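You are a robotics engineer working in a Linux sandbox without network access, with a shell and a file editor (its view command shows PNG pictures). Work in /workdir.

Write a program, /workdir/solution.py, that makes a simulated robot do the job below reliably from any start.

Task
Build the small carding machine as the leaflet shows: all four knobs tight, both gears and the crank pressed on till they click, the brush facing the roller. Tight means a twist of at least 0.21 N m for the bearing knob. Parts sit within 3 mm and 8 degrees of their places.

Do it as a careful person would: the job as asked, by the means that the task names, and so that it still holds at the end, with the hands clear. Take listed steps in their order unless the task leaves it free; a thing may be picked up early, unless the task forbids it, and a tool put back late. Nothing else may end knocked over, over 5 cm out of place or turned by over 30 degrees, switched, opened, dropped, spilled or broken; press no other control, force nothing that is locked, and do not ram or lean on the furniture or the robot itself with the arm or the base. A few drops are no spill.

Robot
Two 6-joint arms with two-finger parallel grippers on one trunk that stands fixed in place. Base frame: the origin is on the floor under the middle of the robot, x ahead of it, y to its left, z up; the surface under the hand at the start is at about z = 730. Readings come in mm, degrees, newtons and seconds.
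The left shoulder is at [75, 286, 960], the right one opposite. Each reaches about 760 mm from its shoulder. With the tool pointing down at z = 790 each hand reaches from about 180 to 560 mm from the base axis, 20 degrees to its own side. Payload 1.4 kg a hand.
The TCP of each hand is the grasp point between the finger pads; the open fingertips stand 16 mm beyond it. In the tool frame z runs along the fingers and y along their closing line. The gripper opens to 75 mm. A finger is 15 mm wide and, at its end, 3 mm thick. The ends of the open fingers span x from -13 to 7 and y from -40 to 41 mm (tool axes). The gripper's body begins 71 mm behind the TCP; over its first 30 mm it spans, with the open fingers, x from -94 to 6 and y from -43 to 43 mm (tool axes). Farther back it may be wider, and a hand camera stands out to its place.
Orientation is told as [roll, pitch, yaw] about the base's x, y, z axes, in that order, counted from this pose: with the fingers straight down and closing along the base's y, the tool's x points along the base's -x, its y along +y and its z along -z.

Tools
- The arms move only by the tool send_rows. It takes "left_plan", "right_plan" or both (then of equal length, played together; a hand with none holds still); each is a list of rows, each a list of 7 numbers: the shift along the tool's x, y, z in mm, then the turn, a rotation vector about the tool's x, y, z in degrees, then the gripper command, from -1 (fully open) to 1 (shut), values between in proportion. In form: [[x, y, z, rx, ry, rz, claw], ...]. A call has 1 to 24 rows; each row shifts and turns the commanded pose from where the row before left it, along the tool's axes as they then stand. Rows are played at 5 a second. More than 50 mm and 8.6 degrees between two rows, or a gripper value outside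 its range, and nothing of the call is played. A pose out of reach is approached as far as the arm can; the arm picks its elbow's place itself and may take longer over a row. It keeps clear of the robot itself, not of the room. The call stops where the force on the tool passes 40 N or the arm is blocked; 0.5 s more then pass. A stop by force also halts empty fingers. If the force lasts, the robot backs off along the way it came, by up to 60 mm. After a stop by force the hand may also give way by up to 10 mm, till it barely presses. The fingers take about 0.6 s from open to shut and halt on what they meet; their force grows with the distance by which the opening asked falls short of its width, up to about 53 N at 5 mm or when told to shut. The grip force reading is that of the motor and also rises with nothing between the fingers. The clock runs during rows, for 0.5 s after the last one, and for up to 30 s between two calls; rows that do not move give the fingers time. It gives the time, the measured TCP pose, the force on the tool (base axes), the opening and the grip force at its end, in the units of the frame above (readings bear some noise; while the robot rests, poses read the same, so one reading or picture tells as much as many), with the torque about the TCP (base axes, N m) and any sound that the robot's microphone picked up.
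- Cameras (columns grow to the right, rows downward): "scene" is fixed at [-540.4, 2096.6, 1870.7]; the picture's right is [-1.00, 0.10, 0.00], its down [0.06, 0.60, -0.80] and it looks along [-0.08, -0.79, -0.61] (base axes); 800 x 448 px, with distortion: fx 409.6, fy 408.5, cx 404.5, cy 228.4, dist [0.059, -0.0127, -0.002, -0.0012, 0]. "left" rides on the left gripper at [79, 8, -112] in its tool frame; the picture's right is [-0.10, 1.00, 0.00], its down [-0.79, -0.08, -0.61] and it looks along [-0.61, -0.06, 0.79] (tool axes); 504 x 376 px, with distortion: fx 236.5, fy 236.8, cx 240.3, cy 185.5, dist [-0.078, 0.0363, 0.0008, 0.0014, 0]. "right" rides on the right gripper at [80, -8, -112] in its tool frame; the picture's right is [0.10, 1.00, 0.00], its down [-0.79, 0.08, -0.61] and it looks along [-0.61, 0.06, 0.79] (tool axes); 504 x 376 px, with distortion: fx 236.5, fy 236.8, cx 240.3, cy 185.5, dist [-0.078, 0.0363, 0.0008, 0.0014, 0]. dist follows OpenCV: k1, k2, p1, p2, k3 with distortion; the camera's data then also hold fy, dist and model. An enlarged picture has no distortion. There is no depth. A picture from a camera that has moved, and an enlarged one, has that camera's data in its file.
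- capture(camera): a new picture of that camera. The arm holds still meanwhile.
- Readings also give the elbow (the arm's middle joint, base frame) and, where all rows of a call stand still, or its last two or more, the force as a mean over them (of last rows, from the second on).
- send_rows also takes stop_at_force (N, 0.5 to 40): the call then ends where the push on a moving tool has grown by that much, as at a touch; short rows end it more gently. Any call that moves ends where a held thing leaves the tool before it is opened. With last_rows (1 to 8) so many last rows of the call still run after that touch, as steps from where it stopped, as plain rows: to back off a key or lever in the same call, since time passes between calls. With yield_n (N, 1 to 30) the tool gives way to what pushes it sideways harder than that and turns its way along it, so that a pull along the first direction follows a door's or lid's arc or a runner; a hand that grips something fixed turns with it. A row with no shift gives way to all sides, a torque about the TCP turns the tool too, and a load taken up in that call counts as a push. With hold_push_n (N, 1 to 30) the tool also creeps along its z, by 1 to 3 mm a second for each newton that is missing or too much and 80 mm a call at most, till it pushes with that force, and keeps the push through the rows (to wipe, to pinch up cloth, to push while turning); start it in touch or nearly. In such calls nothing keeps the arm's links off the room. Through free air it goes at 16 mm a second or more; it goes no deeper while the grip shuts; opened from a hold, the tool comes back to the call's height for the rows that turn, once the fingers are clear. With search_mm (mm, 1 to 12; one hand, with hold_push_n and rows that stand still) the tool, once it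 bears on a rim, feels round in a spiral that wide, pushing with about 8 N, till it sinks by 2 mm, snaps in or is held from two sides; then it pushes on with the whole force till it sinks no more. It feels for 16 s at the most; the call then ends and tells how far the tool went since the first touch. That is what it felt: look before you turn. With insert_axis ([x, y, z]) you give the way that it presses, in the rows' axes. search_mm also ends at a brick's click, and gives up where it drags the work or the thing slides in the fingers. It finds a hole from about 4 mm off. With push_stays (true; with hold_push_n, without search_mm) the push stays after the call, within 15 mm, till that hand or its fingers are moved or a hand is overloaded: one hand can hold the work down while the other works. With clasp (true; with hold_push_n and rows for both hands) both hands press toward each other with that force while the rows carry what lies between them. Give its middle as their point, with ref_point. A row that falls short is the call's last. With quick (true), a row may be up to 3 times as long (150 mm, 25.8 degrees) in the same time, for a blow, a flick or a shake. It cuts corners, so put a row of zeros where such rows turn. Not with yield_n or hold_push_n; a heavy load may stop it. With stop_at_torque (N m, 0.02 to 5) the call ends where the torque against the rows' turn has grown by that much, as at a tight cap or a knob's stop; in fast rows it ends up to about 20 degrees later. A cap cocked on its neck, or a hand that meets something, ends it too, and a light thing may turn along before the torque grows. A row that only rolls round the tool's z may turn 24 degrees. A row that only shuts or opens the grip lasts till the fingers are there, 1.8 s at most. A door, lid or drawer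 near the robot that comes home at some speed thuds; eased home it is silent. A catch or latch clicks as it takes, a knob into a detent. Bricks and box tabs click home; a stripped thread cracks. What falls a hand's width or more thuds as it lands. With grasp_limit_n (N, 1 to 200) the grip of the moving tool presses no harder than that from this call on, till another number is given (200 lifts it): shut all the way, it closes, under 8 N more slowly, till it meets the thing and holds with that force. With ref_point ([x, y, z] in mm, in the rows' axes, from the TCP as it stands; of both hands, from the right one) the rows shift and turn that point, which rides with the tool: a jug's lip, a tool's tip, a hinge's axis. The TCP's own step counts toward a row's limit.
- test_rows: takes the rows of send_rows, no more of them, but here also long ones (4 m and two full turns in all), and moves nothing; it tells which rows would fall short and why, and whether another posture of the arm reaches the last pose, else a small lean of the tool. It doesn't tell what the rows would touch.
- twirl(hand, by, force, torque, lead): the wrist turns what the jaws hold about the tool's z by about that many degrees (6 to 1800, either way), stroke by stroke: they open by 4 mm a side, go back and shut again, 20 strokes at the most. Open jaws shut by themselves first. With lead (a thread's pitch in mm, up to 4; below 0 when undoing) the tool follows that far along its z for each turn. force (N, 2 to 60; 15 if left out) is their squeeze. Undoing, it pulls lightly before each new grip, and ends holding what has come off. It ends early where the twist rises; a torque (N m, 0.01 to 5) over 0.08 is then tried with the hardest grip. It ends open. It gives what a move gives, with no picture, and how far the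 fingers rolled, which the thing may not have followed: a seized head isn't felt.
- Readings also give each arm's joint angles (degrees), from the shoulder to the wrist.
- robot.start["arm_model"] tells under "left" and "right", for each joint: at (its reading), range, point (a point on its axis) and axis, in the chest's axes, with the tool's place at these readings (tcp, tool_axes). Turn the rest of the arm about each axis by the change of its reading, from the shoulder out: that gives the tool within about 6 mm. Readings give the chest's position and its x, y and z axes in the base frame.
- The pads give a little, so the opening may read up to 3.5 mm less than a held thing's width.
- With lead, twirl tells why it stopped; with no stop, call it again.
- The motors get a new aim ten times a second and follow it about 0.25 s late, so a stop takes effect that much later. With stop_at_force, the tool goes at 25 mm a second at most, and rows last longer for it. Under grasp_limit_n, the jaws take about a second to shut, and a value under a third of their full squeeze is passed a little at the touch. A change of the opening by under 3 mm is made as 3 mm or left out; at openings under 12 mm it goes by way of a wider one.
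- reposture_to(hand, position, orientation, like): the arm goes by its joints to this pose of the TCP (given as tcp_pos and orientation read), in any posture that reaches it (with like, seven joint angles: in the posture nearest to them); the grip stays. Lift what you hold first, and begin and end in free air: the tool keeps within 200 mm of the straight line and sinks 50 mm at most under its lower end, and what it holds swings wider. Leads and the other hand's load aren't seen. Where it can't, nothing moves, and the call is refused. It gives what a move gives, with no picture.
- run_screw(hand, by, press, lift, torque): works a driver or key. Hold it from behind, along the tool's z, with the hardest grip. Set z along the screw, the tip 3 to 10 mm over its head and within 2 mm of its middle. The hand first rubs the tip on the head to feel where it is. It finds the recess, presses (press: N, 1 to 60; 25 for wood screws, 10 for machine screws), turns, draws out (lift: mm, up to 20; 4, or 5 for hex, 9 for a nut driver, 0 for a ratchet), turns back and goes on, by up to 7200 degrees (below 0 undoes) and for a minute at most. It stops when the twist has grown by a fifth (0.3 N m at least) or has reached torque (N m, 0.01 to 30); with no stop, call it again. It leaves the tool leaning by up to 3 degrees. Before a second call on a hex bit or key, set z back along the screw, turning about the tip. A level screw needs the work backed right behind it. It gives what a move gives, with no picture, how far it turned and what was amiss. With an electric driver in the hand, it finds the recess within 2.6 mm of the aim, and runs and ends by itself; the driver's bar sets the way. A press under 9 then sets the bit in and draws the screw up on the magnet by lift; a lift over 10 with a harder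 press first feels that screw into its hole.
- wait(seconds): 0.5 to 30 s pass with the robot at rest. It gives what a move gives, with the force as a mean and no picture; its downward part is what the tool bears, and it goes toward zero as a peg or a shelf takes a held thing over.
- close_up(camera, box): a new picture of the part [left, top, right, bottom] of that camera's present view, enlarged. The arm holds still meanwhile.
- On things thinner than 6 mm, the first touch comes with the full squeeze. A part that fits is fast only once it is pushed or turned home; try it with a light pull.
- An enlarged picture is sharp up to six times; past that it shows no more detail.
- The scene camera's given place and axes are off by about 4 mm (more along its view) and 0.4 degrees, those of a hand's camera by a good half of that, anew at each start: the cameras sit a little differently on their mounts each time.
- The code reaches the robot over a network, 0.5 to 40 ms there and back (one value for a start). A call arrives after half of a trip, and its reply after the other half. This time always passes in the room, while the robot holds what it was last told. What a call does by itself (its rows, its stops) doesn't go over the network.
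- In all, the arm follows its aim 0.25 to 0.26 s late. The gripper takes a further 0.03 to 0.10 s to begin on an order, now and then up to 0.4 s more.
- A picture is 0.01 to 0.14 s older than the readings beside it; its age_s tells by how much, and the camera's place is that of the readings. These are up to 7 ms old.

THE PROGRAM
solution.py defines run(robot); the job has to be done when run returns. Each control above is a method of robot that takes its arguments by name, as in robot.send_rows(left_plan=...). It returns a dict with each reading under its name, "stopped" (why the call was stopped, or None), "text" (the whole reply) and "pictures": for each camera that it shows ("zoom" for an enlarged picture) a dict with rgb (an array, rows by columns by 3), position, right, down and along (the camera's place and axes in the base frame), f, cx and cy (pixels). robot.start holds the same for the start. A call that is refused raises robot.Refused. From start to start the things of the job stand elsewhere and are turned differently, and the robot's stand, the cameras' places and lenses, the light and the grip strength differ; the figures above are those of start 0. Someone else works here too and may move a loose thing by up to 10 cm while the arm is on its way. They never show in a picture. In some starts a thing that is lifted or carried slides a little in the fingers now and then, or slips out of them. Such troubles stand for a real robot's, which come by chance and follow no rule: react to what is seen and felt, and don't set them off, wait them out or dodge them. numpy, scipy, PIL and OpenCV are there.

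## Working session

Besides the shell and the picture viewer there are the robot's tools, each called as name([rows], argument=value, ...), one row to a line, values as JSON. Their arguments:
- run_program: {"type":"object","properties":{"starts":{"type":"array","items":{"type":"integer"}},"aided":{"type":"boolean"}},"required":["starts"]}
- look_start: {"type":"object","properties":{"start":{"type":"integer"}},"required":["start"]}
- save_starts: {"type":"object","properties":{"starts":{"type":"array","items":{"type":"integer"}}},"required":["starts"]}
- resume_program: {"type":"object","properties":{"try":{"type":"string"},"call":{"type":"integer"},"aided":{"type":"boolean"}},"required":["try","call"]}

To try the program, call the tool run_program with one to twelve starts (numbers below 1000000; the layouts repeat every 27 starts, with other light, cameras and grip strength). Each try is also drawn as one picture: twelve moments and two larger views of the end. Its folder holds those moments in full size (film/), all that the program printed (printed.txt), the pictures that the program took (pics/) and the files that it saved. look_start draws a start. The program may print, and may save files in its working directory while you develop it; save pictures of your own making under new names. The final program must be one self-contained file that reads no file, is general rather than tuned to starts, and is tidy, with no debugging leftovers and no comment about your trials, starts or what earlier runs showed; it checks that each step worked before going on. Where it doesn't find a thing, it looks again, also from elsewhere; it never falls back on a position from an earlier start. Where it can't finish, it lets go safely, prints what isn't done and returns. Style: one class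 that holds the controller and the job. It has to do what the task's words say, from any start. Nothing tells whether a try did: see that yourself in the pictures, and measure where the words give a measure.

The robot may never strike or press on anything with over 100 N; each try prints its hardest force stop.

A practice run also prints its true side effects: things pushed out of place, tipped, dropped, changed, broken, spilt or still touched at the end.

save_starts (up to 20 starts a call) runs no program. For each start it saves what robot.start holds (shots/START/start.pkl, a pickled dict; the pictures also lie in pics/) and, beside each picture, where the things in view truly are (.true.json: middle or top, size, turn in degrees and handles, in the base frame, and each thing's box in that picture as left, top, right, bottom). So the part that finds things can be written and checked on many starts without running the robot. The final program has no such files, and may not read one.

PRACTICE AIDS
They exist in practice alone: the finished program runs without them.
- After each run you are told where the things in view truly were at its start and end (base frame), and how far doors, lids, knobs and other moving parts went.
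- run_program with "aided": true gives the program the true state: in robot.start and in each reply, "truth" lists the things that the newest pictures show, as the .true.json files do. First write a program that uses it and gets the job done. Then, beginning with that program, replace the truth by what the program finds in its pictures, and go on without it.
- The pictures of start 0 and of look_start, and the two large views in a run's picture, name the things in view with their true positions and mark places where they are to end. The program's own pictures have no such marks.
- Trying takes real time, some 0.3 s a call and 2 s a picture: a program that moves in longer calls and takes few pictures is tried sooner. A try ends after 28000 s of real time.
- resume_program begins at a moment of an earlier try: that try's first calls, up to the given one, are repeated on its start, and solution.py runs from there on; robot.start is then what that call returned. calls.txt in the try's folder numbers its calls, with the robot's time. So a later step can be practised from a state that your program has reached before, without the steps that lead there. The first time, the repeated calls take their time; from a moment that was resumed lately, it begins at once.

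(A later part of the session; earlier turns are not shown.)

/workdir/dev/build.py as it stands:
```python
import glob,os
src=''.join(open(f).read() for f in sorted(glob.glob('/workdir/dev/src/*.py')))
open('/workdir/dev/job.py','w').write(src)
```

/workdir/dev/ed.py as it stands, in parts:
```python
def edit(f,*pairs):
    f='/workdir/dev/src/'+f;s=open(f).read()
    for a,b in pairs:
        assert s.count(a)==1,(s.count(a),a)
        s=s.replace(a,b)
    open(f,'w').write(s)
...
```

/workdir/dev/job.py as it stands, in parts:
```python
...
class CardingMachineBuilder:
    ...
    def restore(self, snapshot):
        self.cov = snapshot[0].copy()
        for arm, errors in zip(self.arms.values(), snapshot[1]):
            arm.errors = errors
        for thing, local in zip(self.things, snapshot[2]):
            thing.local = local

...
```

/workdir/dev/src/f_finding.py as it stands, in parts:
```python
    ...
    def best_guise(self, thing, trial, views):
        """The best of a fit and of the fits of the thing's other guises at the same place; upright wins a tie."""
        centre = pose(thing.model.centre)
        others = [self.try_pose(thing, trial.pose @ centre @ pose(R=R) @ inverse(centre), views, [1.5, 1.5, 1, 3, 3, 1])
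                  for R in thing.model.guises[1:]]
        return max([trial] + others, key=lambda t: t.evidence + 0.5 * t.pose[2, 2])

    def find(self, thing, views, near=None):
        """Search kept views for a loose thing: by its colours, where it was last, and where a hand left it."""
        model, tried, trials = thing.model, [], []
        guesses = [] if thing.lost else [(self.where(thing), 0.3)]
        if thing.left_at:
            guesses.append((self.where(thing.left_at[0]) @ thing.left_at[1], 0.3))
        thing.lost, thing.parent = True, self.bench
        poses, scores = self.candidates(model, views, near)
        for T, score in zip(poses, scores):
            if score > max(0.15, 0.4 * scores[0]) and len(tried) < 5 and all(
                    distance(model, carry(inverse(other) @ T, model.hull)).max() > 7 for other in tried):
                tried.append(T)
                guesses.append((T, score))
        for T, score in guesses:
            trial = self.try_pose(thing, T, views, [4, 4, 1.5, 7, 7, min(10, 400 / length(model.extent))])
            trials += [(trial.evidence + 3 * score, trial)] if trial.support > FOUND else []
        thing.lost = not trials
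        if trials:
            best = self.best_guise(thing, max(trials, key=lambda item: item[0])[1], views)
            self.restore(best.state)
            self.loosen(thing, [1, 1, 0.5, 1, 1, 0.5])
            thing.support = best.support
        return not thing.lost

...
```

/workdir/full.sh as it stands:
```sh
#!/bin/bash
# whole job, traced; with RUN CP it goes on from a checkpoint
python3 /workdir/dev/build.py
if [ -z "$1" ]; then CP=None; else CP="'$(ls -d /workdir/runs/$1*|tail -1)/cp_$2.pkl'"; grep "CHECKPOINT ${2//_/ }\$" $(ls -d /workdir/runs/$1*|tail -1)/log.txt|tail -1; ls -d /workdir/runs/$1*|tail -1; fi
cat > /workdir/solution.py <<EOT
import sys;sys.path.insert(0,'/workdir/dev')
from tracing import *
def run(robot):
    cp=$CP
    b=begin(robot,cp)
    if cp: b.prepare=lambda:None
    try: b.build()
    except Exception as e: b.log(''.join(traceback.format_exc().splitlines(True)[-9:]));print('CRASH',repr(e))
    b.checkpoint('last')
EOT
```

```bash
cd /workdir; cat dev/src/c_kit.py dev/src/c_kit2.py
```

```text
# ---------------------------------------------------------------- the kit

def bench_shapes():
    """The board with its holders and what stands round it, from the middle of the board's top."""
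    shapes = [
        box('board', (-165, 165), (-440, 440), mark(0)),
        box('bench', (-165, 165), (-440, 440), (-9, 0), sharp=0),
        box('bench', (-200, 600), (-570, 1000), (-45, -9), sharp=0),
        box('any', (198, 420), (-225, 238), (-9, 71), sharp=0),
        box('any', (206, 420), (-212, 212), (71, 130), sharp=0),
        box('any', (245, 420), (-212, 212), (130, 200), sharp=0),
        box('any', (290, 420), (-212, 212), (200, 340), sharp=0),
        box('any', (-900, 600), (-700, -620), (-700, 900), sharp=0),
        box('pale', (-66, -44), (-6, 16), (0, 52)),
        box('pale', (-70, -40), (-140, -110), (0, 26.5)),
        box('hole', (-61, -49), (-131, -119), mark(26.5)),
        box('pale', (-53.5, -28.5), (-297, -263), (0, 22)),
    ]
    shapes += [box('pale', x, (208, 300), (0, 27)) for x in ((-76.5, -71.5), (-58.5, -53.5))]
    shapes += [box('pale', x, (-220.5, -180), (0, 9.5)) for x in ((-66.5, -61.5), (-48.5, -43.5))]
    for x, (y, z) in itertools.product(((44, 52), (128, 136)), ((257.5, 55), (-262.5, 25))):
        shapes.append(box('pale', x, (y - 14, y + 14), (0, z)))
        shapes += [box('pale', x, ends, (z, z + 6)) for ends in ((y - 14, y - 5.5), (y + 5.5, y + 14))]
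    shapes += [rod('pale', 2, (-130, y), 7, (0, 8), sharp=0) for y in (-90, -140, -190, -240)]
    return shapes


def frame_shapes():
    """The machine's base, from the point on the board under the middle of its four studs."""
    shapes = [
        box('black', (-50, 50), (-148, 183), (0, 8), sharp=0),
        box('oak', (-52, 52), (-150, 185), (8, 22), fillet=2),
        box('oak', (-20, 20), (85, 160), (22, 48)),
        box('pale', (-14, 14), (-144, -116), (22, 62)),
        box('hole', (-6, 6), (-136, -124), mark(62)),
        box('pale', (34, 50), (164, 180), (22, 74)),
        rod('hole', 2, (42, 172), 2.4, mark(74)),
        box('label', mark(-49), (-131, -59), (38, 51)),
    ]
    shapes += [box('oak', (x - 9, x + 9), (-148, 124), (22, 66)) for x in (-40, 40)]
    shapes += [rod('steel', 2, at, 3, (66, 113), fillet=1.5) for at in itertools.product((-40, 40), (-108, 108))]
    shapes += [rod('brass', 2, (0, y), 3.5, (48, 57), fillet=2) for y in (95, 150)]
    return shapes


def bar_model(stuff, height, notched):
    """A bearing block or cap from its middle, lying along y; notched is +1 for notches on top."""
    top = height / 2
    shapes = [box(stuff, (-9, 9), (-121, 121), (-top, top))]
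    shapes += [rod('hole', 2, (0, y), 3.5, mark(z)) for y in (-108, 108) for z in (-top, top)]
    for y in (-40.5, 40.5):
        shapes.append(box(stuff, (-9, 9), (y - 5.4, y + 5.4), mark(notched * top), sharp=0.5))
        shapes += [rod(stuff, 0, (y, notched * top), 5.4, mark(x), sharp=0.5) for x in (-9, 9)]
    across = [(x, y, top, 0, 0, 1) for x in (-6, -2, 2, 6) for y in (-4, -2, 0, 2, 4)]
    mouths = [(9 * side, y, top - depth, side, 0, 0) for side in (-1, 1)
              for y, depth in ((-3, 1.5), (-1, 1.5), (1, 1.5), (3, 1.5), (-2, 3), (0, 3), (2, 3), (0, 4.2))]
    notch = np.array(across + mouths) * [1, 1, notched, 1, 1, notched]
    notches = np.concatenate([notch + [0, y, 0, 0, 0, 0] for y in (-40.5, 40.5)])
    return make_model(shapes, spin(1, [0, 90, 180, 270]), SimpleNamespace(point=notches[:, :3], normal=notches[:, 3:]))


def chute_shapes():
    shapes = [box('cream', (-26, 26), (-56, 56), (0, 6))]
    shapes += [box('cream', x, (-56, 56), (6, 20)) for x in ((-26, -22), (22, 26))]
    return shapes + [rod('hole', 2, (0, y), 3.9, mark(z)) for y in (-27.5, 27.5) for z in (0, 6)]


def roller_shapes(radius, tip):
    """A roller from the middle of its drum, with the long end of its axle toward -x."""
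    return [rod('card', 0, (0, 0), radius + 4, (-24, 24), sharp=0), rod('pale', 0, (0, 0), radius, (-27, 27), fillet=1.5),
            rod('brass', 0, (0, 0), 12.8, mark(-27)), rod('steel', 0, (0, 0), 5, (-54, 52)),
            rod('steel', 0, (0, 0), 3.5, (-tip, -54), fillet=1)]


def gear_shapes(radius):
    shapes = [rod('yellow', 0, (0, 0), radius, (-5, 5), sharp=0.3)]
    for x in (-5, 5):
        shapes += [rod('brass', 0, (0, 0), 7.8, mark(x), sharp=0.5), rod('hole', 0, (0, 0), 4.6, mark(1.02 * x))]
    return shapes


def crank_shapes():
    """The crank from the middle of its hub, with the arm up and the handle toward -x."""
    return [rod('black', 0, (0, 0), 11.5, (-6, 6)), box('black', (-4.5, 3), (-6.7, 6.7), (0, 62), fillet=1.5),
            rod('pale', 0, (0, 55.5), 8.2, (-42.5, -5), fillet=5, sharp=0.6)]


def knob_shapes():
    return [rod('brass', 2, (0, 0), 7.3, (0, 21)), rod('black', 2, (0, 0), 14, (21, 33), fillet=1, sharp=0.5),
            rod('brass', 2, (0, 0), 6.6, mark(33)), rod('hole', 2, (0, 0), 3.9, mark(33.1))]


def washer_shapes():
    return [rod('brass', 2, (0, 0), 10.9, (0, 4))] + [rod('hole', 2, (0, 0), 4.1, mark(z)) for z in (0, 4)]


def pick_shapes():
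    """The batt pick from the lower end of its handle."""
    return [rod('brown', 2, (0, 0), 7.1, (0, 54), fillet=4, sharp=0.6), rod('steel', 2, (0, 0), 1.5, (-50, 0))]


def brush_shapes():
    """The brush from the root of its peg, with the bristles toward +y."""
    return [box('red', (-5.3, 5.3), (-5.3, 5.3), (-26, 0)), box('red', (-24, 24), (-8, 7.7), (0, 50), fillet=1.5),
            box('black', (-20.5, 20.5), (7.7, 31.5), (9, 30.5), sharp=0.3)]


MODELS = {
    'bench': make_model(bench_shapes()),
    'frame': make_model(frame_shapes()),
    'block': bar_model('pale', 16, 1),
    'cap': bar_model('brown', 14, -1),
    'chute': make_model(chute_shapes(), spin(1, [0, 180])),
    'small roller': make_model(roller_shapes(18, 65), spin(2, [0, 180])),
    'large roller': make_model(roller_shapes(48, 78), spin(2, [0, 180])),
    'washer': make_model(washer_shapes()),
    'knob': make_model(knob_shapes()),
    'large gear': make_model(gear_shapes(60.5)),
    'small gear': make_model(gear_shapes(22)),
    'crank': make_model(crank_shapes()),
    'pick': make_model(pick_shapes()),
    'brush': make_model(brush_shapes()),
}

TRUNK = make_model([rod('black', 2, (0, 0), 75, (0, 1800)), box('black', (-300, 173), (-440, 440), (794, 862)),
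                    rod('black', 2, (60, 300), 64, (862, 1020)), rod('black', 2, (60, -300), 64, (862, 1020))])

# The room that gears and crank need in front of the frame.
FORECOURT = make_model([box('pale', (-145, -52), (-90, 100), (0, 80))])

BOARD_HEIGHT = 739
FRAME_HOME = pose([95, -15, 0])

# Where the board's holders keep their parts.
HOLDERS = [('small roller', (90, -262.5, 29)), ('large roller', (90, 257.5, 59)), ('large gear', (-65, 253.3, 59.5)),
           ('small gear', (-55, -200.5, 20.5)), ('crank', (-41, -280, 11.5)), ('pick', (-55, 5, 52))]
LOOSE = ['chute', 'brush'] + 2 * ['block'] + 2 * ['cap'] + 4 * ['knob']
HOLDERS += [('washer', (-130, y, 8)) for y in (-90, -140, -190, -240)]



# ---------------------------------------------------------------- grips and seats

SPARE = 10  # by so much the fingers stand wider than the part before and after a grip
BACK_OFF = 32  # from so far behind the grip the hand comes in
HOVER = 12  # so far short of the first touch a part is lined up with its seat
KNOB_OPENING = 42  # the fingers swing back round a knob at this width
PITCH = 1.0
TWIST = 0.35  # N m at which a knob is left; it is tight from 0.21 on
FEEL = 2.5  # N with which a part feels for its seat
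STRADDLE = 12  # the fingers' width when they press a part along an axle
HOLD_DOWN = 25  # N with which one hand holds the frame down while the other presses
PUSHES = (27, 33)  # N with which a part is pressed on, till it clicks
DRAG = 6  # N with which a hand starts to draw one end of the frame
HANDOVER = 8  # what passing a part from hand to hand costs when grips are compared
TOO_COSTLY = 60  # from this cost on, a part is rather laid down nearer first
LEANS = np.array([0, -8, 8, -16, 16, -24, 24])  # a distant part is taken askew, and rights itself between the fingers


def pinch(spot, axis, width, depths, cost=0.0, both_ways=False):
    """Grips that close along a coordinate axis on a spot, from all round; depth is the spot's z in the tool."""
    square = np.roll(np.eye(3), axis - 1, 0)
    return [(pose(spot, square @ spin(1, pitch) @ spin(2, roll)) @ pose(-depth * Z), width, cost + 0.3 * (depth - depths[0]))
            for pitch in range(0, 360, 10) for roll in (0, 180)[:1 + both_ways] for depth in depths]


def askew(tools, lean):
    """Tool poses leaned toward one finger, about the middle of the pads."""
    return tools @ pose(8 * Z, spin(0, lean)) @ pose(-8 * Z)


def make_grips(kind, turns, *pinches):
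    """All grips on a part. Those that differ only by one of the part's own symmetries form a family."""
    model = MODELS[kind]
    tool, width, cost = map(np.array, zip(*itertools.chain(*pinches)))
    centres = carry(tool, hand_centres(width + 5))
    gap = distance(model, centres.reshape(-1, 3)).reshape(len(tool), -1) - HAND_SPHERES[:, 3]
    fits, count = np.flatnonzero(gap.min(1) > 1), len(turns)
    return SimpleNamespace(tool=(turns[:, None] @ tool[fits]).reshape(-1, 4, 4), width=np.tile(width[fits], count),
                           cost=np.tile(cost[fits], count), turns=turns)


def symmetries(axis, step, flip=None):
    """Turns about an axis, and also upside down about the point flip."""
    turns = pose(R=spin(axis, np.arange(0, 360, step)))
    if flip is None:
        return turns
    return np.concatenate([turns, turns @ pose(flip, spin((axis + 1) % 3, 180)) @ inverse(pose(flip))])


def bar_grips(kind, height):
    places = [(0, 0, 18), (25, 0, 18), (55, 0, 18), (80, 0, 18), (0, 2, height), (65, 2, height), (88, 2, height)]
    return make_grips(kind, symmetries(2, 180), *[pinch((0, y, 0), axis, width, (11.5, 15), (y / 45) ** 2, True)
                                                  for y, axis, width in places])


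GRIPS = {
    'block': bar_grips('block', 16),
    'cap': bar_grips('cap', 14),
    'chute': make_grips('chute', symmetries(2, 180), *[pinch((0, y, 13), 0, 52, (10,), y / 40, True) for y in (0, 22, 44)],
                        *[pinch((24, y, 15), 0, 4, (12,), 3, True) for y in (-25, 0, 25)]),
    'small roller': make_grips('small roller', symmetries(0, 20), pinch((0, 0, 0), 1, 48.5, (4, 8), 2),
                               *[pinch((0, 0, r), 0, 60, (8,), 0, True) for r in (13.5, 16)]),
    'large roller': make_grips('large roller', symmetries(0, 20), *[pinch((0, 0, r), 0, 54, (8,), 0, True) for r in (24, 36)]),
    'washer': make_grips('washer', symmetries(2, 20, 2 * Z), pinch((0, 0, 2), 1, 21.8, (11, 13, 15))),
    'knob': make_grips('knob', symmetries(2, 15), pinch((0, 0, 27), 1, 28, (8, 12)), pinch((0, 0, 9), 1, 14.6, (10,), 4)),
    'large gear': make_grips('large gear', symmetries(0, 20, 0 * Z), pinch((0, 0, 36), 0, 10, (8,)), pinch((0, 0, 48), 0, 10, (8,), 1)),
    'small gear': make_grips('small gear', symmetries(0, 20, 0 * Z), pinch((0, 0, 0), 1, 43, (10, 13)), pinch((0, 0, 15), 0, 10, (10,))),
    'crank': make_grips('crank', symmetries(0, 360), pinch((0, 0, 0), 1, 23, (11, 13), 0, True), pinch((-1, 0, 32), 1, 13.4, (10,), 0, True),
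                        pinch((-1, 0, 32), 0, 7.5, (8,), 1, True), *[pinch((x, 0, 55.5), axis, 16.4, (10,), 2, True) for x in (-20, -30) for axis in (1, 2)]),
    'pick': make_grips('pick', symmetries(2, 15), pinch((0, 0, 36), 1, 14.2, (6, 11)), pinch((0, 0, 16), 1, 14.2, (6, 11), 1)),
    'brush': make_grips('brush', symmetries(2, 360), *[pinch((0, 0, z), 0, 48, (8, 12), 0, True) for z in (14, 38)],
                        *[pinch((x, 0, 42), 1, 15.7, (10,), 2, True) for x in (-14, 0, 14)],
                        *[pinch((0, 0, -14), axis, 10.6, (10,), 3, True) for axis in (0, 1)]),
}


# The frame is drawn along the board by its near studs.
NEAR_STUDS = np.array([[-40, 108, 0], [-40, -108, 0.0]])
STUD_GRIPS = np.array([turn @ tool for turn in symmetries(2, 20) for z in (88, 108) for tool, _, _ in pinch((0, 0, z), 1, 6, (12,))])


def seat(name, kind, place, entry, spots, way=Z, turn=np.eye(3), rest=0, axle=None):
    """A part's place on the frame. Its spots meet the frame when it is still entry short of there, along way."""
    return SimpleNamespace(name=name, kind=kind, home=pose(place, turn), entry=entry, way=way, rest=rest, axle=axle,
                           spots=np.array(spots, float), part=None)


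def leaflet():
    """The seats in the order in which they are filled."""
    rails = {'far': 40, 'near': -40}
    studs = {f'{rail} {end}': (x, y) for rail, x in rails.items() for end, y in (('left', 108), ('right', -108))}
    return [
        seat('feed chute', 'chute', (0, 122.5, 48), 9, [(0, -27.5, 0), (0, 27.5, 0)]),
        *[seat(f'{rail} block', 'block', (x, 0, 74), 47, [(0, -108, -8), (0, 108, -8)]) for rail, x in rails.items()],
        seat('large roller', 'large roller', (0, -40.5, 82), 6, [(-40, 0, -5), (40, 0, -5)]),
        seat('small roller', 'small roller', (0, 40.5, 82), 6, [(-40, 0, -5), (40, 0, -5)]),
        *[seat(f'{rail} cap', 'cap', (x, 0, 89), 31, [(0, -108, -7), (0, 108, -7)]) for rail, x in rails.items()],
        *[seat(f'{stud} washer', 'washer', (*at, 96), 17, [(0, 0, 0)]) for stud, at in studs.items()],
        *[seat(f'{stud} knob', 'knob', (*at, 100), 13, [(0, 0, 0)], rest=6) for stud, at in studs.items()],
        seat('large gear', 'large gear', (-59, 40.5, 82), 10.5, [(5, 0, 0)], -X, rest=3.5, axle=4),
        seat('small gear', 'small gear', (-59, -40.5, 82), 24, [(5, 0, 0)], -X, rest=13, axle=3),
        seat('crank', 'crank', (-71, -40.5, 82), 13, [(6, 0, 0)], -X, spin(0, 180), rest=3.5, axle=3),
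        seat('pick', 'pick', (42, 172, 74), 50, [(0, 0, -50)]),
        seat('brush', 'brush', (0, -130, 62), 26, [(0, 0, -26)]),
    ]
```

```bash
cd /workdir/dev; cat ed.py; cat > /tmp/e4.py <<'EOF'
from ed import *
edit('src/f_finding.py',("""        thing.lost = not trials
        if trials:
            best = self.best_guise(thing, max(trials, key=lambda item: item[0])[1], views)
            self.restore(best.state)
""","""        best = self.best_guise(thing, max(trials, key=lambda item: item[0])[1], views) if trials else None
        thing.lost = best is None or best.support < FOUND or best.evidence < 1.5
        if not thing.lost:
            self.restore(best.state)
"""))
EOF
PYTHONPATH=/workdir/dev python3 /tmp/e4.py; cd ..; ./full.sh; cat solution.py
```

```text
def edit(f,*pairs):
    f='/workdir/dev/src/'+f;s=open(f).read()
    for a,b in pairs:
        assert s.count(a)==1,(s.count(a),a)
        s=s.replace(a,b)
    open(f,'w').write(s)
def method(f,name,text):
    """replace a method (or function) by text"""
    import re
    f='/workdir/dev/src/'+f;s=open(f).read()
    m=re.search(r'^( *)(@staticmethod\n *)?def '+name+r'\(',s,re.M);ind=m.group(1)
    e=re.search(r'^(?: {0,%d})(def |@|# -|class |[A-Z_]+ =)'%len(ind),s[m.end():],re.M)
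    end=m.end()+e.start() if e else len(s)
    open(f,'w').write(s[:m.start()]+(text.strip('\n')+('\n\n' if ind else '\n\n\n') if text else '')+s[end:])
import sys;sys.path.insert(0,'/workdir/dev')
from tracing import *
def run(robot):
    cp=None
    b=begin(robot,cp)
    if cp: b.prepare=lambda:None
    try: b.build()
    except Exception as e: b.log(''.join(traceback.format_exc().splitlines(True)[-9:]));print('CRASH',repr(e))
    b.checkpoint('last')Traceback (most recent call last):
  File "/tmp/e4.py", line 2, in <module>
    edit('src/f_finding.py',("""        thing.lost = not trials
    ~~~~^^^^^^^^^^^^^^^^^^^^^^^^^^^^^^^^^^^^^^^^^^^^^^^^^^^^^^^
            if trials:
            ^^^^^^^^^^
    ...<5 lines>...
                self.restore(best.state)
                ^^^^^^^^^^^^^^^^^^^^^^^^
    """))
    ^^^^^
  File "/workdir/dev/ed.py", line 2, in edit
    f='/workdir/dev/src/'+f;s=open(f).read()
                              ~~~~^^^
FileNotFoundError: [Errno 2] No such file or directory: '/workdir/dev/src/src/f_finding.py'
```

```bash
cd /workdir/dev; sed -i "s#'src/f_finding#'f_finding#" /tmp/e4.py; PYTHONPATH=/workdir/dev python3 /tmp/e4.py; cd ..; ./full.sh; grep -n "best.evidence" dev/job.py
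```

```text
1221:        thing.lost = best is None or best.support < FOUND or best.evidence < 1.5
```

run_program(starts=[0,3,5,12,2,16])

```text
start 0: the program ran to its end; ended at 2523 s after 1822 calls; force stops 0; side effects: none; picture: runs/051_start0/film.png
truly, at the start (base frame, mm): feed chute middle [385.0, 249.0, 749.0], turned -92.0 degrees; bearing block middle [606.0, 329.0, 747.0], turned -8.0 degrees; bearing cap middle [502.0, -372.0, 746.0], turned 3.0 degrees; brass washer middle [410.0, -120.0, 749.0], turned -90.0 degrees; brass washer middle [410.0, -170.0, 749.0], turned -90.0 degrees; bearing block middle [620.0, 430.0, 739.0], turned 0.0 degrees; bearing cap middle [505.0, -477.0, 744.0], turned 173.0 degrees; brass washer middle [410.0, -220.0, 749.0], turned -90.0 degrees; brass washer middle [410.0, -270.0, 749.0], turned -90.0 degrees; large carding roller middle [617.0, 227.0, 798.0], turned -90.0 degrees; small carding roller middle [624.0, -293.0, 768.0], turned -90.0 degrees; packer brush middle [459.0, 21.0, 766.0], turned 46.0 degrees; batt pick middle [485.0, -25.0, 793.0], turned -90.0 degrees; bearing knob middle [512.0, 207.0, 755.0], turned -162.0 degrees; bearing knob middle [360.0, 92.0, 746.0], turned 125.0 degrees; bearing knob middle [364.0, -141.0, 746.0], turned 175.0 degrees
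truly, at the end (base frame, mm): feed chute middle [600.0, 48.0, 797.0], turned -87.0 degrees; bearing block middle [647.0, -71.0, 813.0], turned -87.0 degrees; bearing cap middle [566.0, -76.0, 828.0], turned 93.0 degrees; brass washer middle [641.0, 36.0, 837.0], turned -101.0 degrees; brass washer middle [560.0, 32.0, 837.0], turned -106.0 degrees; bearing block middle [566.0, -76.0, 813.0], turned 93.0 degrees; bearing cap middle [647.0, -71.0, 828.0], turned -87.0 degrees; brass washer middle [573.0, -184.0, 837.0], turned -94.0 degrees; brass washer middle [653.0, -179.0, 837.0], turned -55.0 degrees; large carding roller middle [597.0, -114.0, 821.0], turned -87.0 degrees; small carding roller middle [599.0, -33.0, 821.0], turned -87.0 degrees; packer brush middle [614.0, -192.0, 813.0], turned -87.0 degrees; batt pick middle [638.0, 101.0, 815.0], turned -56.0 degrees; bearing knob middle [573.0, -184.0, 855.0], turned -132.0 degrees; bearing knob middle [653.0, -179.0, 855.0], turned 76.0 degrees; bearing knob middle [640.0, 36.0, 855.0], turned -170.0 degrees
large roller: stopped in row 12 (left hand): the arm was blocked
large roller: the left hand was stopped
near cap: the near cap does not sit right
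large gear: the large gear is not seen in its place
The carding machine is built.

start 3: the program ran to its end; ended at 2087 s after 1471 calls; force stops 0; side effects: none; picture: runs/051_start3/film.png
truly, at the start (base frame, mm): feed chute middle [335.0, 125.0, 749.0], turned -90.0 degrees; bearing block middle [516.0, 392.0, 747.0], turned 7.0 degrees; bearing cap middle [395.0, -338.0, 746.0], turned 0.0 degrees; brass washer middle [260.0, -70.0, 749.0], turned -90.0 degrees; brass washer middle [260.0, -120.0, 749.0], turned -90.0 degrees; bearing block middle [371.0, 486.0, 738.0], turned 0.0 degrees; bearing cap middle [405.0, -428.0, 744.0], turned -170.0 degrees; brass washer middle [260.0, -170.0, 749.0], turned -90.0 degrees; brass washer middle [260.0, -220.0, 749.0], turned -90.0 degrees; large carding roller middle [467.0, 278.0, 798.0], turned -90.0 degrees; small carding roller middle [474.0, -242.0, 768.0], turned -90.0 degrees; packer brush middle [362.0, -33.0, 758.0], turned 78.0 degrees; batt pick middle [335.0, 25.0, 793.0], turned -90.0 degrees; bearing knob middle [260.0, 276.0, 755.0], turned -180.0 degrees; bearing knob middle [396.0, 53.0, 755.0], turned 8.0 degrees; bearing knob middle [227.0, 107.0, 755.0], turned -114.0 degrees
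truly, at the end (base frame, mm): feed chute middle [486.0, 128.0, 797.0], turned -90.0 degrees; bearing block middle [526.0, 5.0, 813.0], turned -90.0 degrees; bearing cap middle [446.0, 6.0, 828.0], turned 90.0 degrees; brass washer middle [526.0, 114.0, 837.0], turned -91.0 degrees; brass washer middle [526.0, -103.0, 837.0], turned -112.0 degrees; bearing block middle [445.0, 6.0, 813.0], turned -90.0 degrees; bearing cap middle [526.0, 5.0, 828.0], turned -90.0 degrees; brass washer middle [446.0, 113.0, 837.0], turned 128.0 degrees; brass washer middle [446.0, -102.0, 837.0], turned 150.0 degrees; large carding roller middle [474.0, -35.0, 821.0], turned -90.0 degrees; small carding roller middle [480.0, 46.0, 821.0], turned -90.0 degrees; packer brush middle [486.0, -113.0, 813.0], turned -90.0 degrees; batt pick middle [527.0, 177.0, 815.0], turned -60.0 degrees; bearing knob middle [526.0, 113.0, 855.0], turned -138.0 degrees; bearing knob middle [446.0, -103.0, 855.0], turned 3.0 degrees; bearing knob middle [526.0, -103.0, 855.0], turned 128.0 degrees
near block: the block is not where it was
near block: the near block does not sit right
near cap: the near cap does not sit right
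near right knob: the knob is not seen in the fingers
crank: the crank is not seen in the fingers
brush: the brush is not where it was
The carding machine is built.

start 5: the program ran to its end; ended at 1030 s after 700 calls; force stops 0; side effects: none; picture: runs/051_start5/film.png
truly, at the start (base frame, mm): feed chute middle [435.0, 175.0, 749.0], turned -90.0 degrees; bearing block middle [345.0, 410.0, 747.0], turned 93.0 degrees; bearing cap middle [495.0, -288.0, 746.0], turned 0.0 degrees; brass washer middle [360.0, -20.0, 749.0], turned -90.0 degrees; brass washer middle [360.0, -70.0, 749.0], turned -90.0 degrees; bearing block middle [462.0, 509.0, 747.0], turned -125.0 degrees; bearing cap middle [559.0, -323.0, 746.0], turned 179.0 degrees; brass washer middle [360.0, -120.0, 749.0], turned -90.0 degrees; brass washer middle [360.0, -170.0, 749.0], turned -90.0 degrees; large carding roller middle [567.0, 327.0, 798.0], turned -90.0 degrees; small carding roller middle [574.0, -193.0, 768.0], turned -90.0 degrees; packer brush middle [491.0, 40.0, 758.0], turned 6.0 degrees; batt pick middle [435.0, 75.0, 793.0], turned -90.0 degrees; bearing knob middle [362.0, 203.0, 755.0], turned -139.0 degrees; bearing knob middle [496.0, -98.0, 755.0], turned 155.0 degrees; bearing knob middle [354.0, 90.0, 755.0], turned 149.0 degrees
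truly, at the end (base frame, mm): feed chute middle [550.0, 187.0, 797.0], turned 91.0 degrees; bearing block middle [511.0, 63.0, 813.0], turned -89.0 degrees; bearing cap middle [593.0, 65.0, 828.0], turned 91.0 degrees; brass washer middle [360.0, -20.0, 749.0], turned -90.0 degrees; brass washer middle [360.0, -70.0, 749.0], turned -90.0 degrees; bearing block middle [593.0, 65.0, 813.0], turned 91.0 degrees; bearing cap middle [513.0, 63.0, 828.0], turned -89.0 degrees; brass washer middle [360.0, -120.0, 749.0], turned -90.0 degrees; brass washer middle [360.0, -170.0, 749.0], turned -90.0 degrees; large carding roller middle [541.0, 23.0, 821.0], turned -88.0 degrees; small carding roller middle [545.0, 105.0, 821.0], turned 91.0 degrees; packer brush middle [411.0, 1.0, 758.0], turned -64.0 degrees; batt pick middle [435.0, 75.0, 793.0], turned -90.0 degrees; bearing knob middle [362.0, 203.0, 755.0], turned -139.0 degrees; bearing knob middle [398.0, -128.0, 755.0], turned 113.0 degrees; bearing knob middle [354.0, 90.0, 755.0], turned 149.0 degrees
near cap: the near cap does not sit right
far left washer: the washer is not where it was
far left washer: the washer is not where it was
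far left washer: the washer is not where it was
far left washer: the washer is not where it was
far left washer: the washer is not where it was
far left washer: the washer is not where it was
Stopped: the far left washer could not be fitted.
Not done: far left washer, far right washer, near left washer, near right washer, far left knob, far right knob, near left knob, near right knob, large gear, small gear, crank, pick, brush

start 12: the program ran to its end; ended at 2749 s after 1934 calls; force stops 2, the hardest at 40 N; side effects: none; picture: runs/051_start12/film.png
truly, at the start (base frame, mm): feed chute middle [303.0, 212.0, 749.0], turned -44.0 degrees; bearing block middle [445.0, 478.0, 747.0], turned 0.0 degrees; bearing cap middle [445.0, -238.0, 746.0], turned 0.0 degrees; brass washer middle [310.0, 30.0, 749.0], turned -90.0 degrees; brass washer middle [310.0, -20.0, 749.0], turned -90.0 degrees; bearing block middle [445.0, 526.0, 747.0], turned 0.0 degrees; bearing cap middle [489.0, -337.0, 744.0], turned -28.0 degrees; brass washer middle [310.0, -70.0, 749.0], turned -90.0 degrees; brass washer middle [310.0, -120.0, 749.0], turned -90.0 degrees; large carding roller middle [517.0, 377.0, 798.0], turned -90.0 degrees; small carding roller middle [524.0, -143.0, 768.0], turned -90.0 degrees; packer brush middle [389.0, 66.0, 763.0], turned 140.0 degrees; batt pick middle [385.0, 125.0, 793.0], turned -90.0 degrees; bearing knob middle [280.0, 427.0, 755.0], turned -65.0 degrees; bearing knob middle [333.0, 440.0, 755.0], turned 15.0 degrees; bearing knob middle [449.0, 277.0, 755.0], turned -39.0 degrees
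truly, at the end (base frame, mm): feed chute middle [537.0, 226.0, 797.0], turned 90.0 degrees; bearing block middle [496.0, 103.0, 813.0], turned -90.0 degrees; bearing cap middle [497.0, 103.0, 828.0], turned 90.0 degrees; brass washer middle [577.0, -4.0, 837.0], turned -75.0 degrees; brass washer middle [577.0, 211.0, 837.0], turned 122.0 degrees; bearing block middle [578.0, 103.0, 813.0], turned -90.0 degrees; bearing cap middle [578.0, 103.0, 828.0], turned 90.0 degrees; brass washer middle [497.0, 211.0, 837.0], turned 131.0 degrees; brass washer middle [498.0, -5.0, 837.0], turned -78.0 degrees; large carding roller middle [525.0, 62.0, 821.0], turned -90.0 degrees; small carding roller middle [532.0, 144.0, 821.0], turned -90.0 degrees; packer brush middle [538.0, -15.0, 813.0], turned -90.0 degrees; batt pick middle [578.0, 276.0, 815.0], turned -90.0 degrees; bearing knob middle [497.0, 211.0, 855.0], turned -67.0 degrees; bearing knob middle [578.0, -4.0, 855.0], turned -23.0 degrees; bearing knob middle [577.0, 212.0, 855.0], turned -98.0 degrees
large roller: the large roller does not go in
far cap: stopped in row 1 (right hand): the arm was blocked
far right knob: the far right knob is not seen on its stud
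near right knob: stopped in row 8 (right hand): the force on the tool passed its limit at 40 N (the readings are from after the stop)
near right knob: the near right knob is not seen on its stud
near right knob: the grip on the knob missed
near right knob: stopped in row 8 (right hand): the force on the tool passed its limit at 40 N (the readings are from after the stop)
small gear: the small gear does not click
brush: stopped in row 1 (right hand): the arm was blocked
brush: the brush is not seen in the fingers
The carding machine is built.

start 2: the program ran to its end; ended at 1262 s after 973 calls; force stops 0; side effects: none; picture: runs/051_start2/film.png
truly, at the start (base frame, mm): feed chute middle [499.0, 89.0, 749.0], turned 73.0 degrees; bearing block middle [545.0, 328.0, 747.0], turned 0.0 degrees; bearing cap middle [633.0, -417.0, 746.0], turned 1.0 degrees; brass washer middle [410.0, -120.0, 749.0], turned -90.0 degrees; brass washer middle [410.0, -170.0, 749.0], turned -90.0 degrees; bearing block middle [458.0, 424.0, 739.0], turned -3.0 degrees; bearing cap middle [476.0, -496.0, 739.0], turned -4.0 degrees; brass washer middle [410.0, -220.0, 749.0], turned -90.0 degrees; brass washer middle [410.0, -270.0, 749.0], turned -90.0 degrees; large carding roller middle [617.0, 227.0, 798.0], turned -90.0 degrees; small carding roller middle [624.0, -293.0, 768.0], turned -90.0 degrees; packer brush middle [441.0, -130.0, 768.0], turned -137.0 degrees; batt pick middle [485.0, -25.0, 793.0], turned -90.0 degrees; bearing knob middle [419.0, 225.0, 755.0], turned 32.0 degrees; bearing knob middle [367.0, 150.0, 746.0], turned -74.0 degrees; bearing knob middle [386.0, 38.0, 755.0], turned 87.0 degrees
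truly, at the end (base frame, mm): feed chute middle [600.0, 87.0, 797.0], turned 94.0 degrees; bearing block middle [647.0, -32.0, 813.0], turned -86.0 degrees; bearing cap middle [648.0, -32.0, 828.0], turned 94.0 degrees; brass washer middle [410.0, -121.0, 749.0], turned -90.0 degrees; brass washer middle [561.0, 69.0, 837.0], turned -1.0 degrees; bearing block middle [567.0, -37.0, 813.0], turned -86.0 degrees; bearing cap middle [567.0, -37.0, 828.0], turned 94.0 degrees; brass washer middle [641.0, 76.0, 837.0], turned -128.0 degrees; brass washer middle [655.0, -141.0, 837.0], turned -55.0 degrees; large carding roller middle [597.0, -75.0, 821.0], turned -86.0 degrees; small carding roller middle [599.0, 6.0, 821.0], turned 93.0 degrees; packer brush middle [453.0, -119.0, 758.0], turned -127.0 degrees; batt pick middle [485.0, -26.0, 793.0], turned -90.0 degrees; bearing knob middle [419.0, 224.0, 755.0], turned 32.0 degrees; bearing knob middle [367.0, 150.0, 746.0], turned -74.0 degrees; bearing knob middle [386.0, 37.0, 755.0], turned 87.0 degrees
far cap: the far cap does not sit right
near cap: the near cap does not sit right
near right washer: the washer is out of reach
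near right washer: the washer is out of reach
near right washer: the washer is out of reach
near right washer: the washer is out of reach
near right washer: the washer is out of reach
near right washer: the washer is out of reach
Stopped: the near right washer could not be fitted.
Not done: near right washer, far left knob, far right knob, near left knob, near right knob, large gear, small gear, crank, pick, brush

start 16: the program ran to its end; ended at 1247 s after 837 calls; force stops 0; side effects: none; picture: runs/051_start16/film.png
truly, at the start (base frame, mm): feed chute middle [335.0, 75.0, 749.0], turned -90.0 degrees; bearing block middle [395.0, 328.0, 747.0], turned 0.0 degrees; bearing cap middle [395.0, -388.0, 746.0], turned 0.0 degrees; brass washer middle [260.0, -120.0, 749.0], turned -90.0 degrees; brass washer middle [260.0, -170.0, 749.0], turned -90.0 degrees; bearing block middle [371.0, 424.0, 744.0], turned -171.0 degrees; bearing cap middle [395.0, -436.0, 746.0], turned 0.0 degrees; brass washer middle [260.0, -220.0, 749.0], turned -90.0 degrees; brass washer middle [260.0, -270.0, 749.0], turned -90.0 degrees; large carding roller middle [467.0, 227.0, 798.0], turned -90.0 degrees; small carding roller middle [474.0, -293.0, 768.0], turned -90.0 degrees; packer brush middle [386.0, -120.0, 758.0], turned 70.0 degrees; batt pick middle [335.0, -25.0, 793.0], turned -90.0 degrees; bearing knob middle [410.0, -70.0, 752.0], turned -17.0 degrees; bearing knob middle [247.0, 274.0, 755.0], turned -115.0 degrees; bearing knob middle [214.0, 180.0, 746.0], turned -106.0 degrees
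truly, at the end (base frame, mm): feed chute middle [486.0, 78.0, 797.0], turned -90.0 degrees; bearing block middle [526.0, -45.0, 813.0], turned -90.0 degrees; bearing cap middle [526.0, -45.0, 828.0], turned 90.0 degrees; brass washer middle [526.0, 62.0, 837.0], turned -91.0 degrees; brass washer middle [525.0, -153.0, 837.0], turned -121.0 degrees; bearing block middle [445.0, -44.0, 813.0], turned 90.0 degrees; bearing cap middle [445.0, -44.0, 828.0], turned 90.0 degrees; brass washer middle [445.0, 64.0, 837.0], turned -90.0 degrees; brass washer middle [446.0, -153.0, 837.0], turned 150.0 degrees; large carding roller middle [472.0, -85.0, 821.0], turned -91.0 degrees; small carding roller middle [478.0, -4.0, 821.0], turned -90.0 degrees; packer brush middle [387.0, -120.0, 758.0], turned 60.0 degrees; batt pick middle [335.0, -25.0, 793.0], turned -90.0 degrees; bearing knob middle [410.0, -70.0, 752.0], turned -17.0 degrees; bearing knob middle [525.0, 63.0, 855.0], turned -80.0 degrees; bearing knob middle [525.0, -153.0, 855.0], turned 107.0 degrees
small roller: the small roller is not where it was
small roller: the small roller is not where it was
small roller: the small roller is not where it was
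near cap: the near cap does not sit right
near right knob: the knob is out of reach
near right knob: the knob is out of reach
near right knob: the knob is out of reach
near right knob: the knob is out of reach
near right knob: the knob is out of reach
near right knob: the knob is out of reach
Stopped: the near right knob could not be fitted.
Not done: near right knob, large gear, small gear, crank, pick, brush
```

```bash
cd /workdir; grep -n "TROUBLE" runs/051_start*/log.txt | cut -c1-150 | head -70
```

```text
runs/051_start0/log.txt:220: 291   399   TROUBLE stopped in row 12 (left hand): the arm was blocked
runs/051_start0/log.txt:239: 301   421   TROUBLE the left hand was stopped
runs/051_start0/log.txt:1087:1526  2127   TROUBLE the large gear is not seen in its place
runs/051_start12/log.txt:179: 311   379   TROUBLE the large roller does not go in
runs/051_start12/log.txt:274: 463   564    TROUBLE stopped in row 1 (right hand): the arm was blocked
runs/051_start12/log.txt:592: 924  1193   TROUBLE the far right knob is not seen on its stud
runs/051_start12/log.txt:734:1151  1558   TROUBLE stopped in row 8 (right hand): the force on the tool passed its limit at 40 N (the readings are from
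runs/051_start12/log.txt:755:1182  1614   TROUBLE the near right knob is not seen on its stud
runs/051_start12/log.txt:792:1235  1698    TROUBLE the grip on the knob missed
runs/051_start12/log.txt:864:1376  1906   TROUBLE stopped in row 8 (right hand): the force on the tool passed its limit at 40 N (the readings are from
runs/051_start12/log.txt:1017:1620  2281   TROUBLE the small gear does not click
runs/051_start12/log.txt:1155:1854  2602    TROUBLE stopped in row 1 (right hand): the arm was blocked
runs/051_start12/log.txt:1188:1892  2667   TROUBLE the brush is not seen in the fingers
runs/051_start16/log.txt:164: 196   242   TROUBLE the small roller is not where it was
runs/051_start16/log.txt:184: 214   277   TROUBLE the small roller is not where it was
runs/051_start16/log.txt:204: 229   305   TROUBLE the small roller is not where it was
runs/051_start16/log.txt:652: 806  1148   TROUBLE the knob is out of reach
runs/051_start16/log.txt:664: 811  1161   TROUBLE the knob is out of reach
runs/051_start16/log.txt:676: 817  1179   TROUBLE the knob is out of reach
runs/051_start16/log.txt:688: 823  1196   TROUBLE the knob is out of reach
runs/051_start16/log.txt:700: 829  1214   TROUBLE the knob is out of reach
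runs/051_start16/log.txt:712: 835  1233   TROUBLE the knob is out of reach
runs/051_start16/log.txt:714: 835  1233  TROUBLE the near right knob could not be fitted
runs/051_start2/log.txt:651: 940  1150   TROUBLE the washer is out of reach
runs/051_start2/log.txt:663: 947  1168   TROUBLE the washer is out of reach
runs/051_start2/log.txt:675: 953  1188   TROUBLE the washer is out of reach
runs/051_start2/log.txt:687: 959  1208   TROUBLE the washer is out of reach
runs/051_start2/log.txt:699: 965  1228   TROUBLE the washer is out of reach
runs/051_start2/log.txt:711: 971  1248   TROUBLE the washer is out of reach
runs/051_start2/log.txt:713: 971  1248  TROUBLE the near right washer could not be fitted
runs/051_start3/log.txt:107: 119   164   TROUBLE the block is not where it was
runs/051_start3/log.txt:692: 919  1292   TROUBLE the knob is not seen in the fingers
runs/051_start3/log.txt:891:1221  1721   TROUBLE the crank is not seen in the fingers
runs/051_start3/log.txt:1004:1393  1970   TROUBLE the brush is not where it was
runs/051_start5/log.txt:468: 621   822   TROUBLE the washer is not where it was
runs/051_start5/log.txt:491: 637   867   TROUBLE the washer is not where it was
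runs/051_start5/log.txt:514: 653   906   TROUBLE the washer is not where it was
runs/051_start5/log.txt:537: 668   945   TROUBLE the washer is not where it was
runs/051_start5/log.txt:560: 683   984   TROUBLE the washer is not where it was
runs/051_start5/log.txt:583: 698  1024   TROUBLE the washer is not where it was
runs/051_start5/log.txt:585: 698  1024  TROUBLE the far left washer could not be fitted
```

View /workdir/runs/051_start0/film.png

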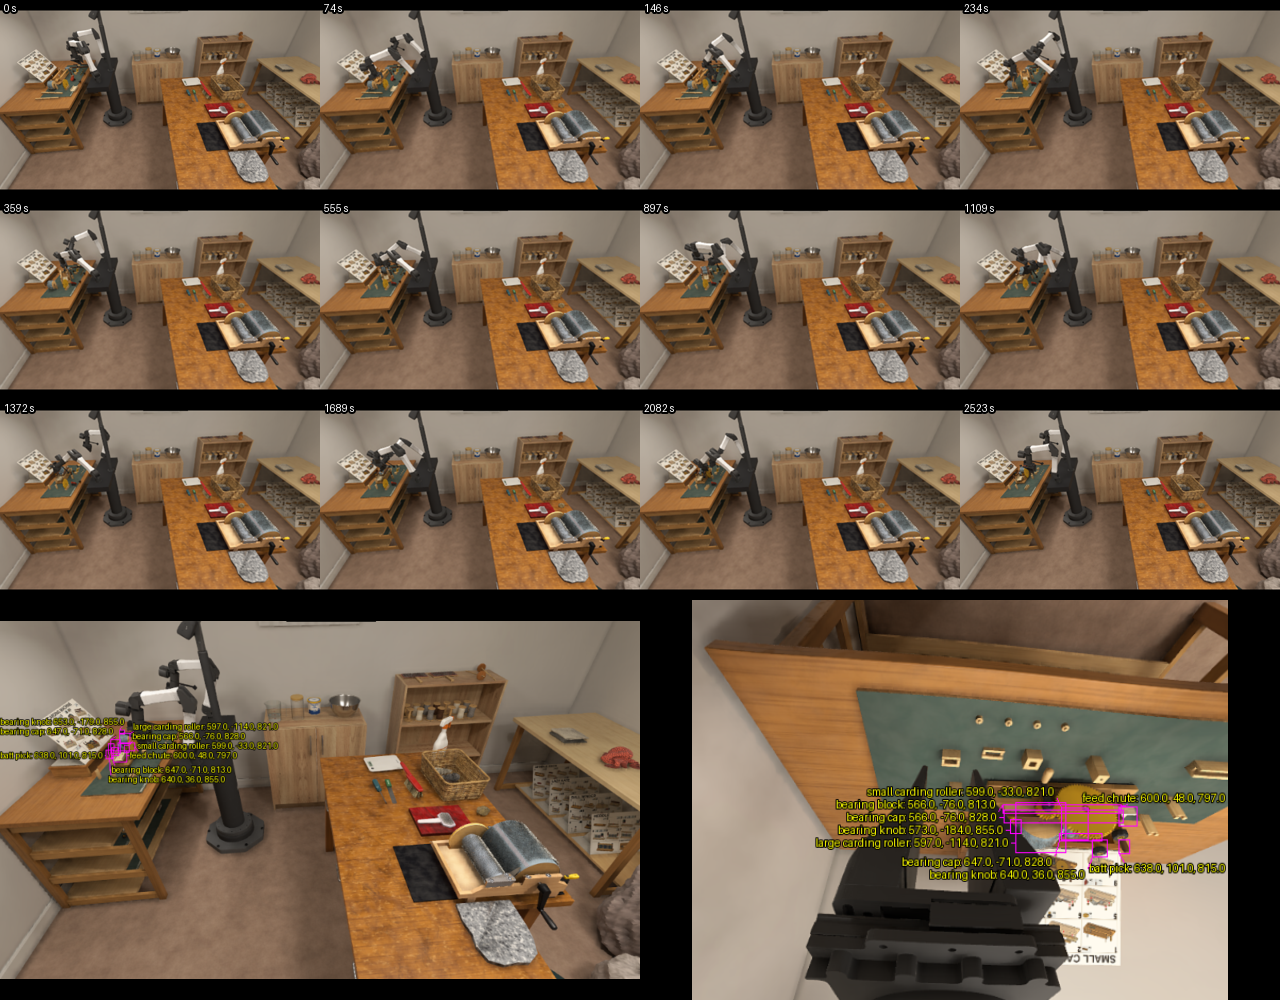

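```bash
cd /workdir; sed -n 425,515p runs/051_start5/log.txt | grep -v CHECKP | cut -c1-210
```

```text
 574   733  > drag
 574   733   stud [-40.0 108.0 0.0] way [46.8 4.1 0.1] right at [-51.8 108.0 110.1] z [1.0 0.0 -0.2] y [0.0 1.0 0.0]
 575   738   fingers right 16 -> 16.1
 578   744   look#115 r cam [-1.4 2.0 -0.1] | frame 0.84/80  | cap 0.95/51 [0.3 -0.6 -0.0 0.1 -0.0 -0.0]
 579   745   settle right 1 miss [0.3 1.1 1.3]
 580   745   look#116 r cam [0.2 -0.2 -0.1] | frame 0.86/74  | cap 0.94/53 [0.1 -0.1 -0.0 0.0 -0.0 -0.0]
 581   746   settle right 1 miss [-1.0 -0.4 1.7]
 582   747   fingers right 0 -> 5.2
 583   750   drawn; left [11.2 -6.6 0.6 0.5 -0.3 -1.3] effort [-1.8 -0.3 -0.7 -2.1 1.1 -0.1] F [-16.4 -6.5 3.0]
 584   751   drawn; left [8.9 -6.4 0.3 0.4 -0.2 -1.1] effort [-3.1 -0.3 -0.8 -2.2 3.4 -0.6] F [-12.3 -0.5 0.5]
 585   752   drawn; left [6.5 -5.7 -0.1 0.3 0.0 -0.8] effort [-4.3 -0.3 -0.8 -2.2 5.6 -1.1] F [-12.5 4.0 0.6]
 586   753   drawn; left [5.3 -5.0 0.2 0.3 0.0 -0.7] effort [-5.3 -0.3 -0.7 -2.1 7.5 -1.5] F [-11.2 6.2 -0.9]
 588   755   fingers right 16 -> 16.1
 589   757  > find_frame
 591   758   look#117 l cam [0.1 0.8 -0.6] | frame 0.84/164  | cap 0.95/90 [0.4 -0.0 0.1 -0.1 -0.1 0.1]
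 594   764   look#118 r cam [0.1 0.8 0.3] | frame 0.92/340  | cap 0.94/161 [0.0 0.1 0.1 -0.1 -0.1 0.0]
 594   764   frame at [-35.7 8.5 0.0 0.0 -0.2 2.1]
 594   764  > drag
 594   764   stud [-40.0 108.0 0.0] way [12.2 0.2 0.0] right at [-50.6 104.1 112.1] z [0.9 0.3 -0.3] y [-0.3 0.9 0.0]
 595   768   fingers right 16 -> 16.1
 598   772   look#119 r cam [-1.1 0.7 -0.2] | frame 0.80/64  | cap 0.96/72 [0.0 0.0 -0.0 0.0 -0.0 0.0]
 599   773   settle right 1 miss [-1.7 0.6 0.4]
 600   773   look#120 r cam [0.0 0.0 0.1] | frame 0.82/66  | cap 0.97/71 [0.0 0.0 -0.0 0.0 -0.0 0.0]
 601   775   settle right 1 miss [-0.5 -0.2 1.2]
 602   776   fingers right 0 -> 5.2
 603   778   drawn; left [7.8 1.8 -0.5 1.2 -0.4 0.5] effort [-2.0 -0.3 -0.8 -2.9 3.0 -0.5] F [-14.9 -7.3 2.2]
 604   778   drawn; left [4.4 1.0 -0.6 0.6 -0.2 0.7] effort [-2.5 -0.4 -1.1 -4.1 3.6 -0.6] F [-10.3 -3.3 0.5]
 605   779   drawn; left [3.8 1.1 -0.6 0.6 -0.3 0.6] effort [-2.7 -0.5 -1.2 -4.8 3.9 -0.6] F [-12.8 -4.0 2.2]
 607   782   fingers right 16 -> 16.1
 608   783  > find_frame
 611   786   look#121 l cam [0.2 -1.4 -0.1] | frame 0.85/136  | cap 0.90/33 [0.0 -0.0 0.0 0.0 -0.0 -0.0]
 614   791   look#122 r cam [-0.0 0.3 -0.2] | frame 0.90/387  | cap 0.96/165 [0.0 0.0 0.0 -0.0 -0.0 -0.0]
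 614   791   frame at [-33.3 9.1 0.1 0.0 -0.2 1.0]
 614   791  offset short [-83.4] entry 17 aside [299.9]
 614   791  offset short [-83.3] entry 17 aside [334.1]
 614   791  offset short [-83.2] entry 17 aside [372.2]
 614   791  offset short [-83.4] entry 17 aside [412.6]
 614   791  offset short [-83.4] entry 17 aside [299.9]
 614   791  plan washer 4.5 left at[-5.0 -4.2 13.3] z[0.4 0.3 -0.9]
 614   791  > grasp washer
 615   798   fingers left 32 -> 32.2
 620   822   settle left 1 miss [1.6 -1.1 0.2]
 621   822   look#123 l cam [2.0 0.4 0.3] | frame 0.00/0  | washer 0.54/46 [0.1 0.3 -0.1 -0.0 -0.0 -0.0]
 621   822   TROUBLE the washer is not where it was
 621   822  > recover
 623   831   > find_frame
 625   833    look#124 l cam [-0.0 0.4 -0.1] | frame 0.90/267  | washer 0.00/0 [-0.0 0.0 -0.0 0.0 0.0 -0.0]
 627   837    look#125 r cam [0.0 -1.1 0.5] | frame 0.90/373  | washer 0.00/0 [-0.0 0.0 0.0 0.0 0.0 -0.0]
 627   837    frame at [-33.2 9.2 0.0 0.0 -0.2 1.0]
 627   837  real 753 {'close_up': 86, 'send_rows': 398}
 627   837  offset short [-83.3] entry 17 aside [299.7]
 627   837  offset short [-83.2] entry 17 aside [334.3]
 627   837  offset short [-83.1] entry 17 aside [372.3]
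 627   837  offset short [-83.3] entry 17 aside [412.7]
 627   837  > inspect washer
 629   846   look#126 r cam [1.2 0.9 1.6] | frame 0.00/0  | washer 0.52/68 [0.0 0.0 -0.0 -0.1 0.2 -0.0]
 631   850   look#127 r cam [-0.7 0.9 -2.3] | frame 0.00/0  | washer 0.91/65 [-0.1 -0.1 0.3 0.2 0.2 -0.0]
 631   850   find washer True 0.69 [410.0 -119.7 749.3] up [-0.0 0.0 -1.0]
 631   850  offset short [-83.0] entry 17 aside [299.8]
 631   850  plan washer 4.4 left at[1.7 9.5 -9.5] z[-0.1 -0.6 0.8]
 631   850  > grasp washer
 632   853   fingers left 32 -> 32.2
 636   867   settle left 0 miss [0.1 -1.5 -1.0]
 637   867   look#128 l cam [1.1 1.0 1.2] | frame 0.00/0  | washer 0.51/72 [0.2 0.1 -0.2 -0.1 -0.0 0.0]
 637   867   TROUBLE the washer is not where it was
 637   867  > recover
 639   874   > find_frame
 641   876    look#129 l cam [0.5 1.1 0.0] | frame 0.91/259  | washer 0.00/0 [0.0 0.0 -0.0 -0.0 0.0 0.0]
 643   880    look#130 r cam [0.3 -0.7 0.2] | frame 0.90/383  | washer 0.00/0 [-0.0 0.0 0.0 0.0 -0.0 -0.0]
 643   880    frame at [-33.2 9.3 0.0 0.0 -0.2 1.0]
 643   880  real 784 {'close_up': 89, 'send_rows': 412}
 643   880  offset short [-83.1] entry 17 aside [299.7]
 643   880  offset short [-83.1] entry 17 aside [334.3]
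 643   880  offset short [-83.0] entry 17 aside [372.4]
 643   880  offset short [-83.2] entry 17 aside [412.8]
 643   880  > inspect washer
 645   889   look#131 r cam [0.5 -0.1 0.8] | frame 0.00/0  | washer 0.55/70 [-0.0 -0.0 -0.1 -0.1 0.1 0.0]
 647   892   look#132 r cam [-0.4 1.0 -1.4] | frame 0.00/0  | washer 0.85/67 [-0.1 -0.1 0.3 -0.4 -0.5 0.1]
 647   892   find washer True 0.69 [409.9 -119.7 749.2] up [0.0 0.0 1.0]
 647   892  offset short [-83.0] entry 17 aside [299.9]
 647   892  plan washer 4.0 left at[5.0 4.2 13.3] z[-0.4 -0.3 -0.9]
 647   892  > grasp washer
 648   896   fingers left 32 -> 32.2
 652   906   settle left 1 miss [1.3 -1.0 -0.9]
 653   906   look#133 l cam [-0.3 -1.0 0.2] | frame 0.00/0  | washer 0.53/47 [0.1 0.1 -0.2 -0.1 0.0 -0.0]
 653   906   TROUBLE the washer is not where it was
```

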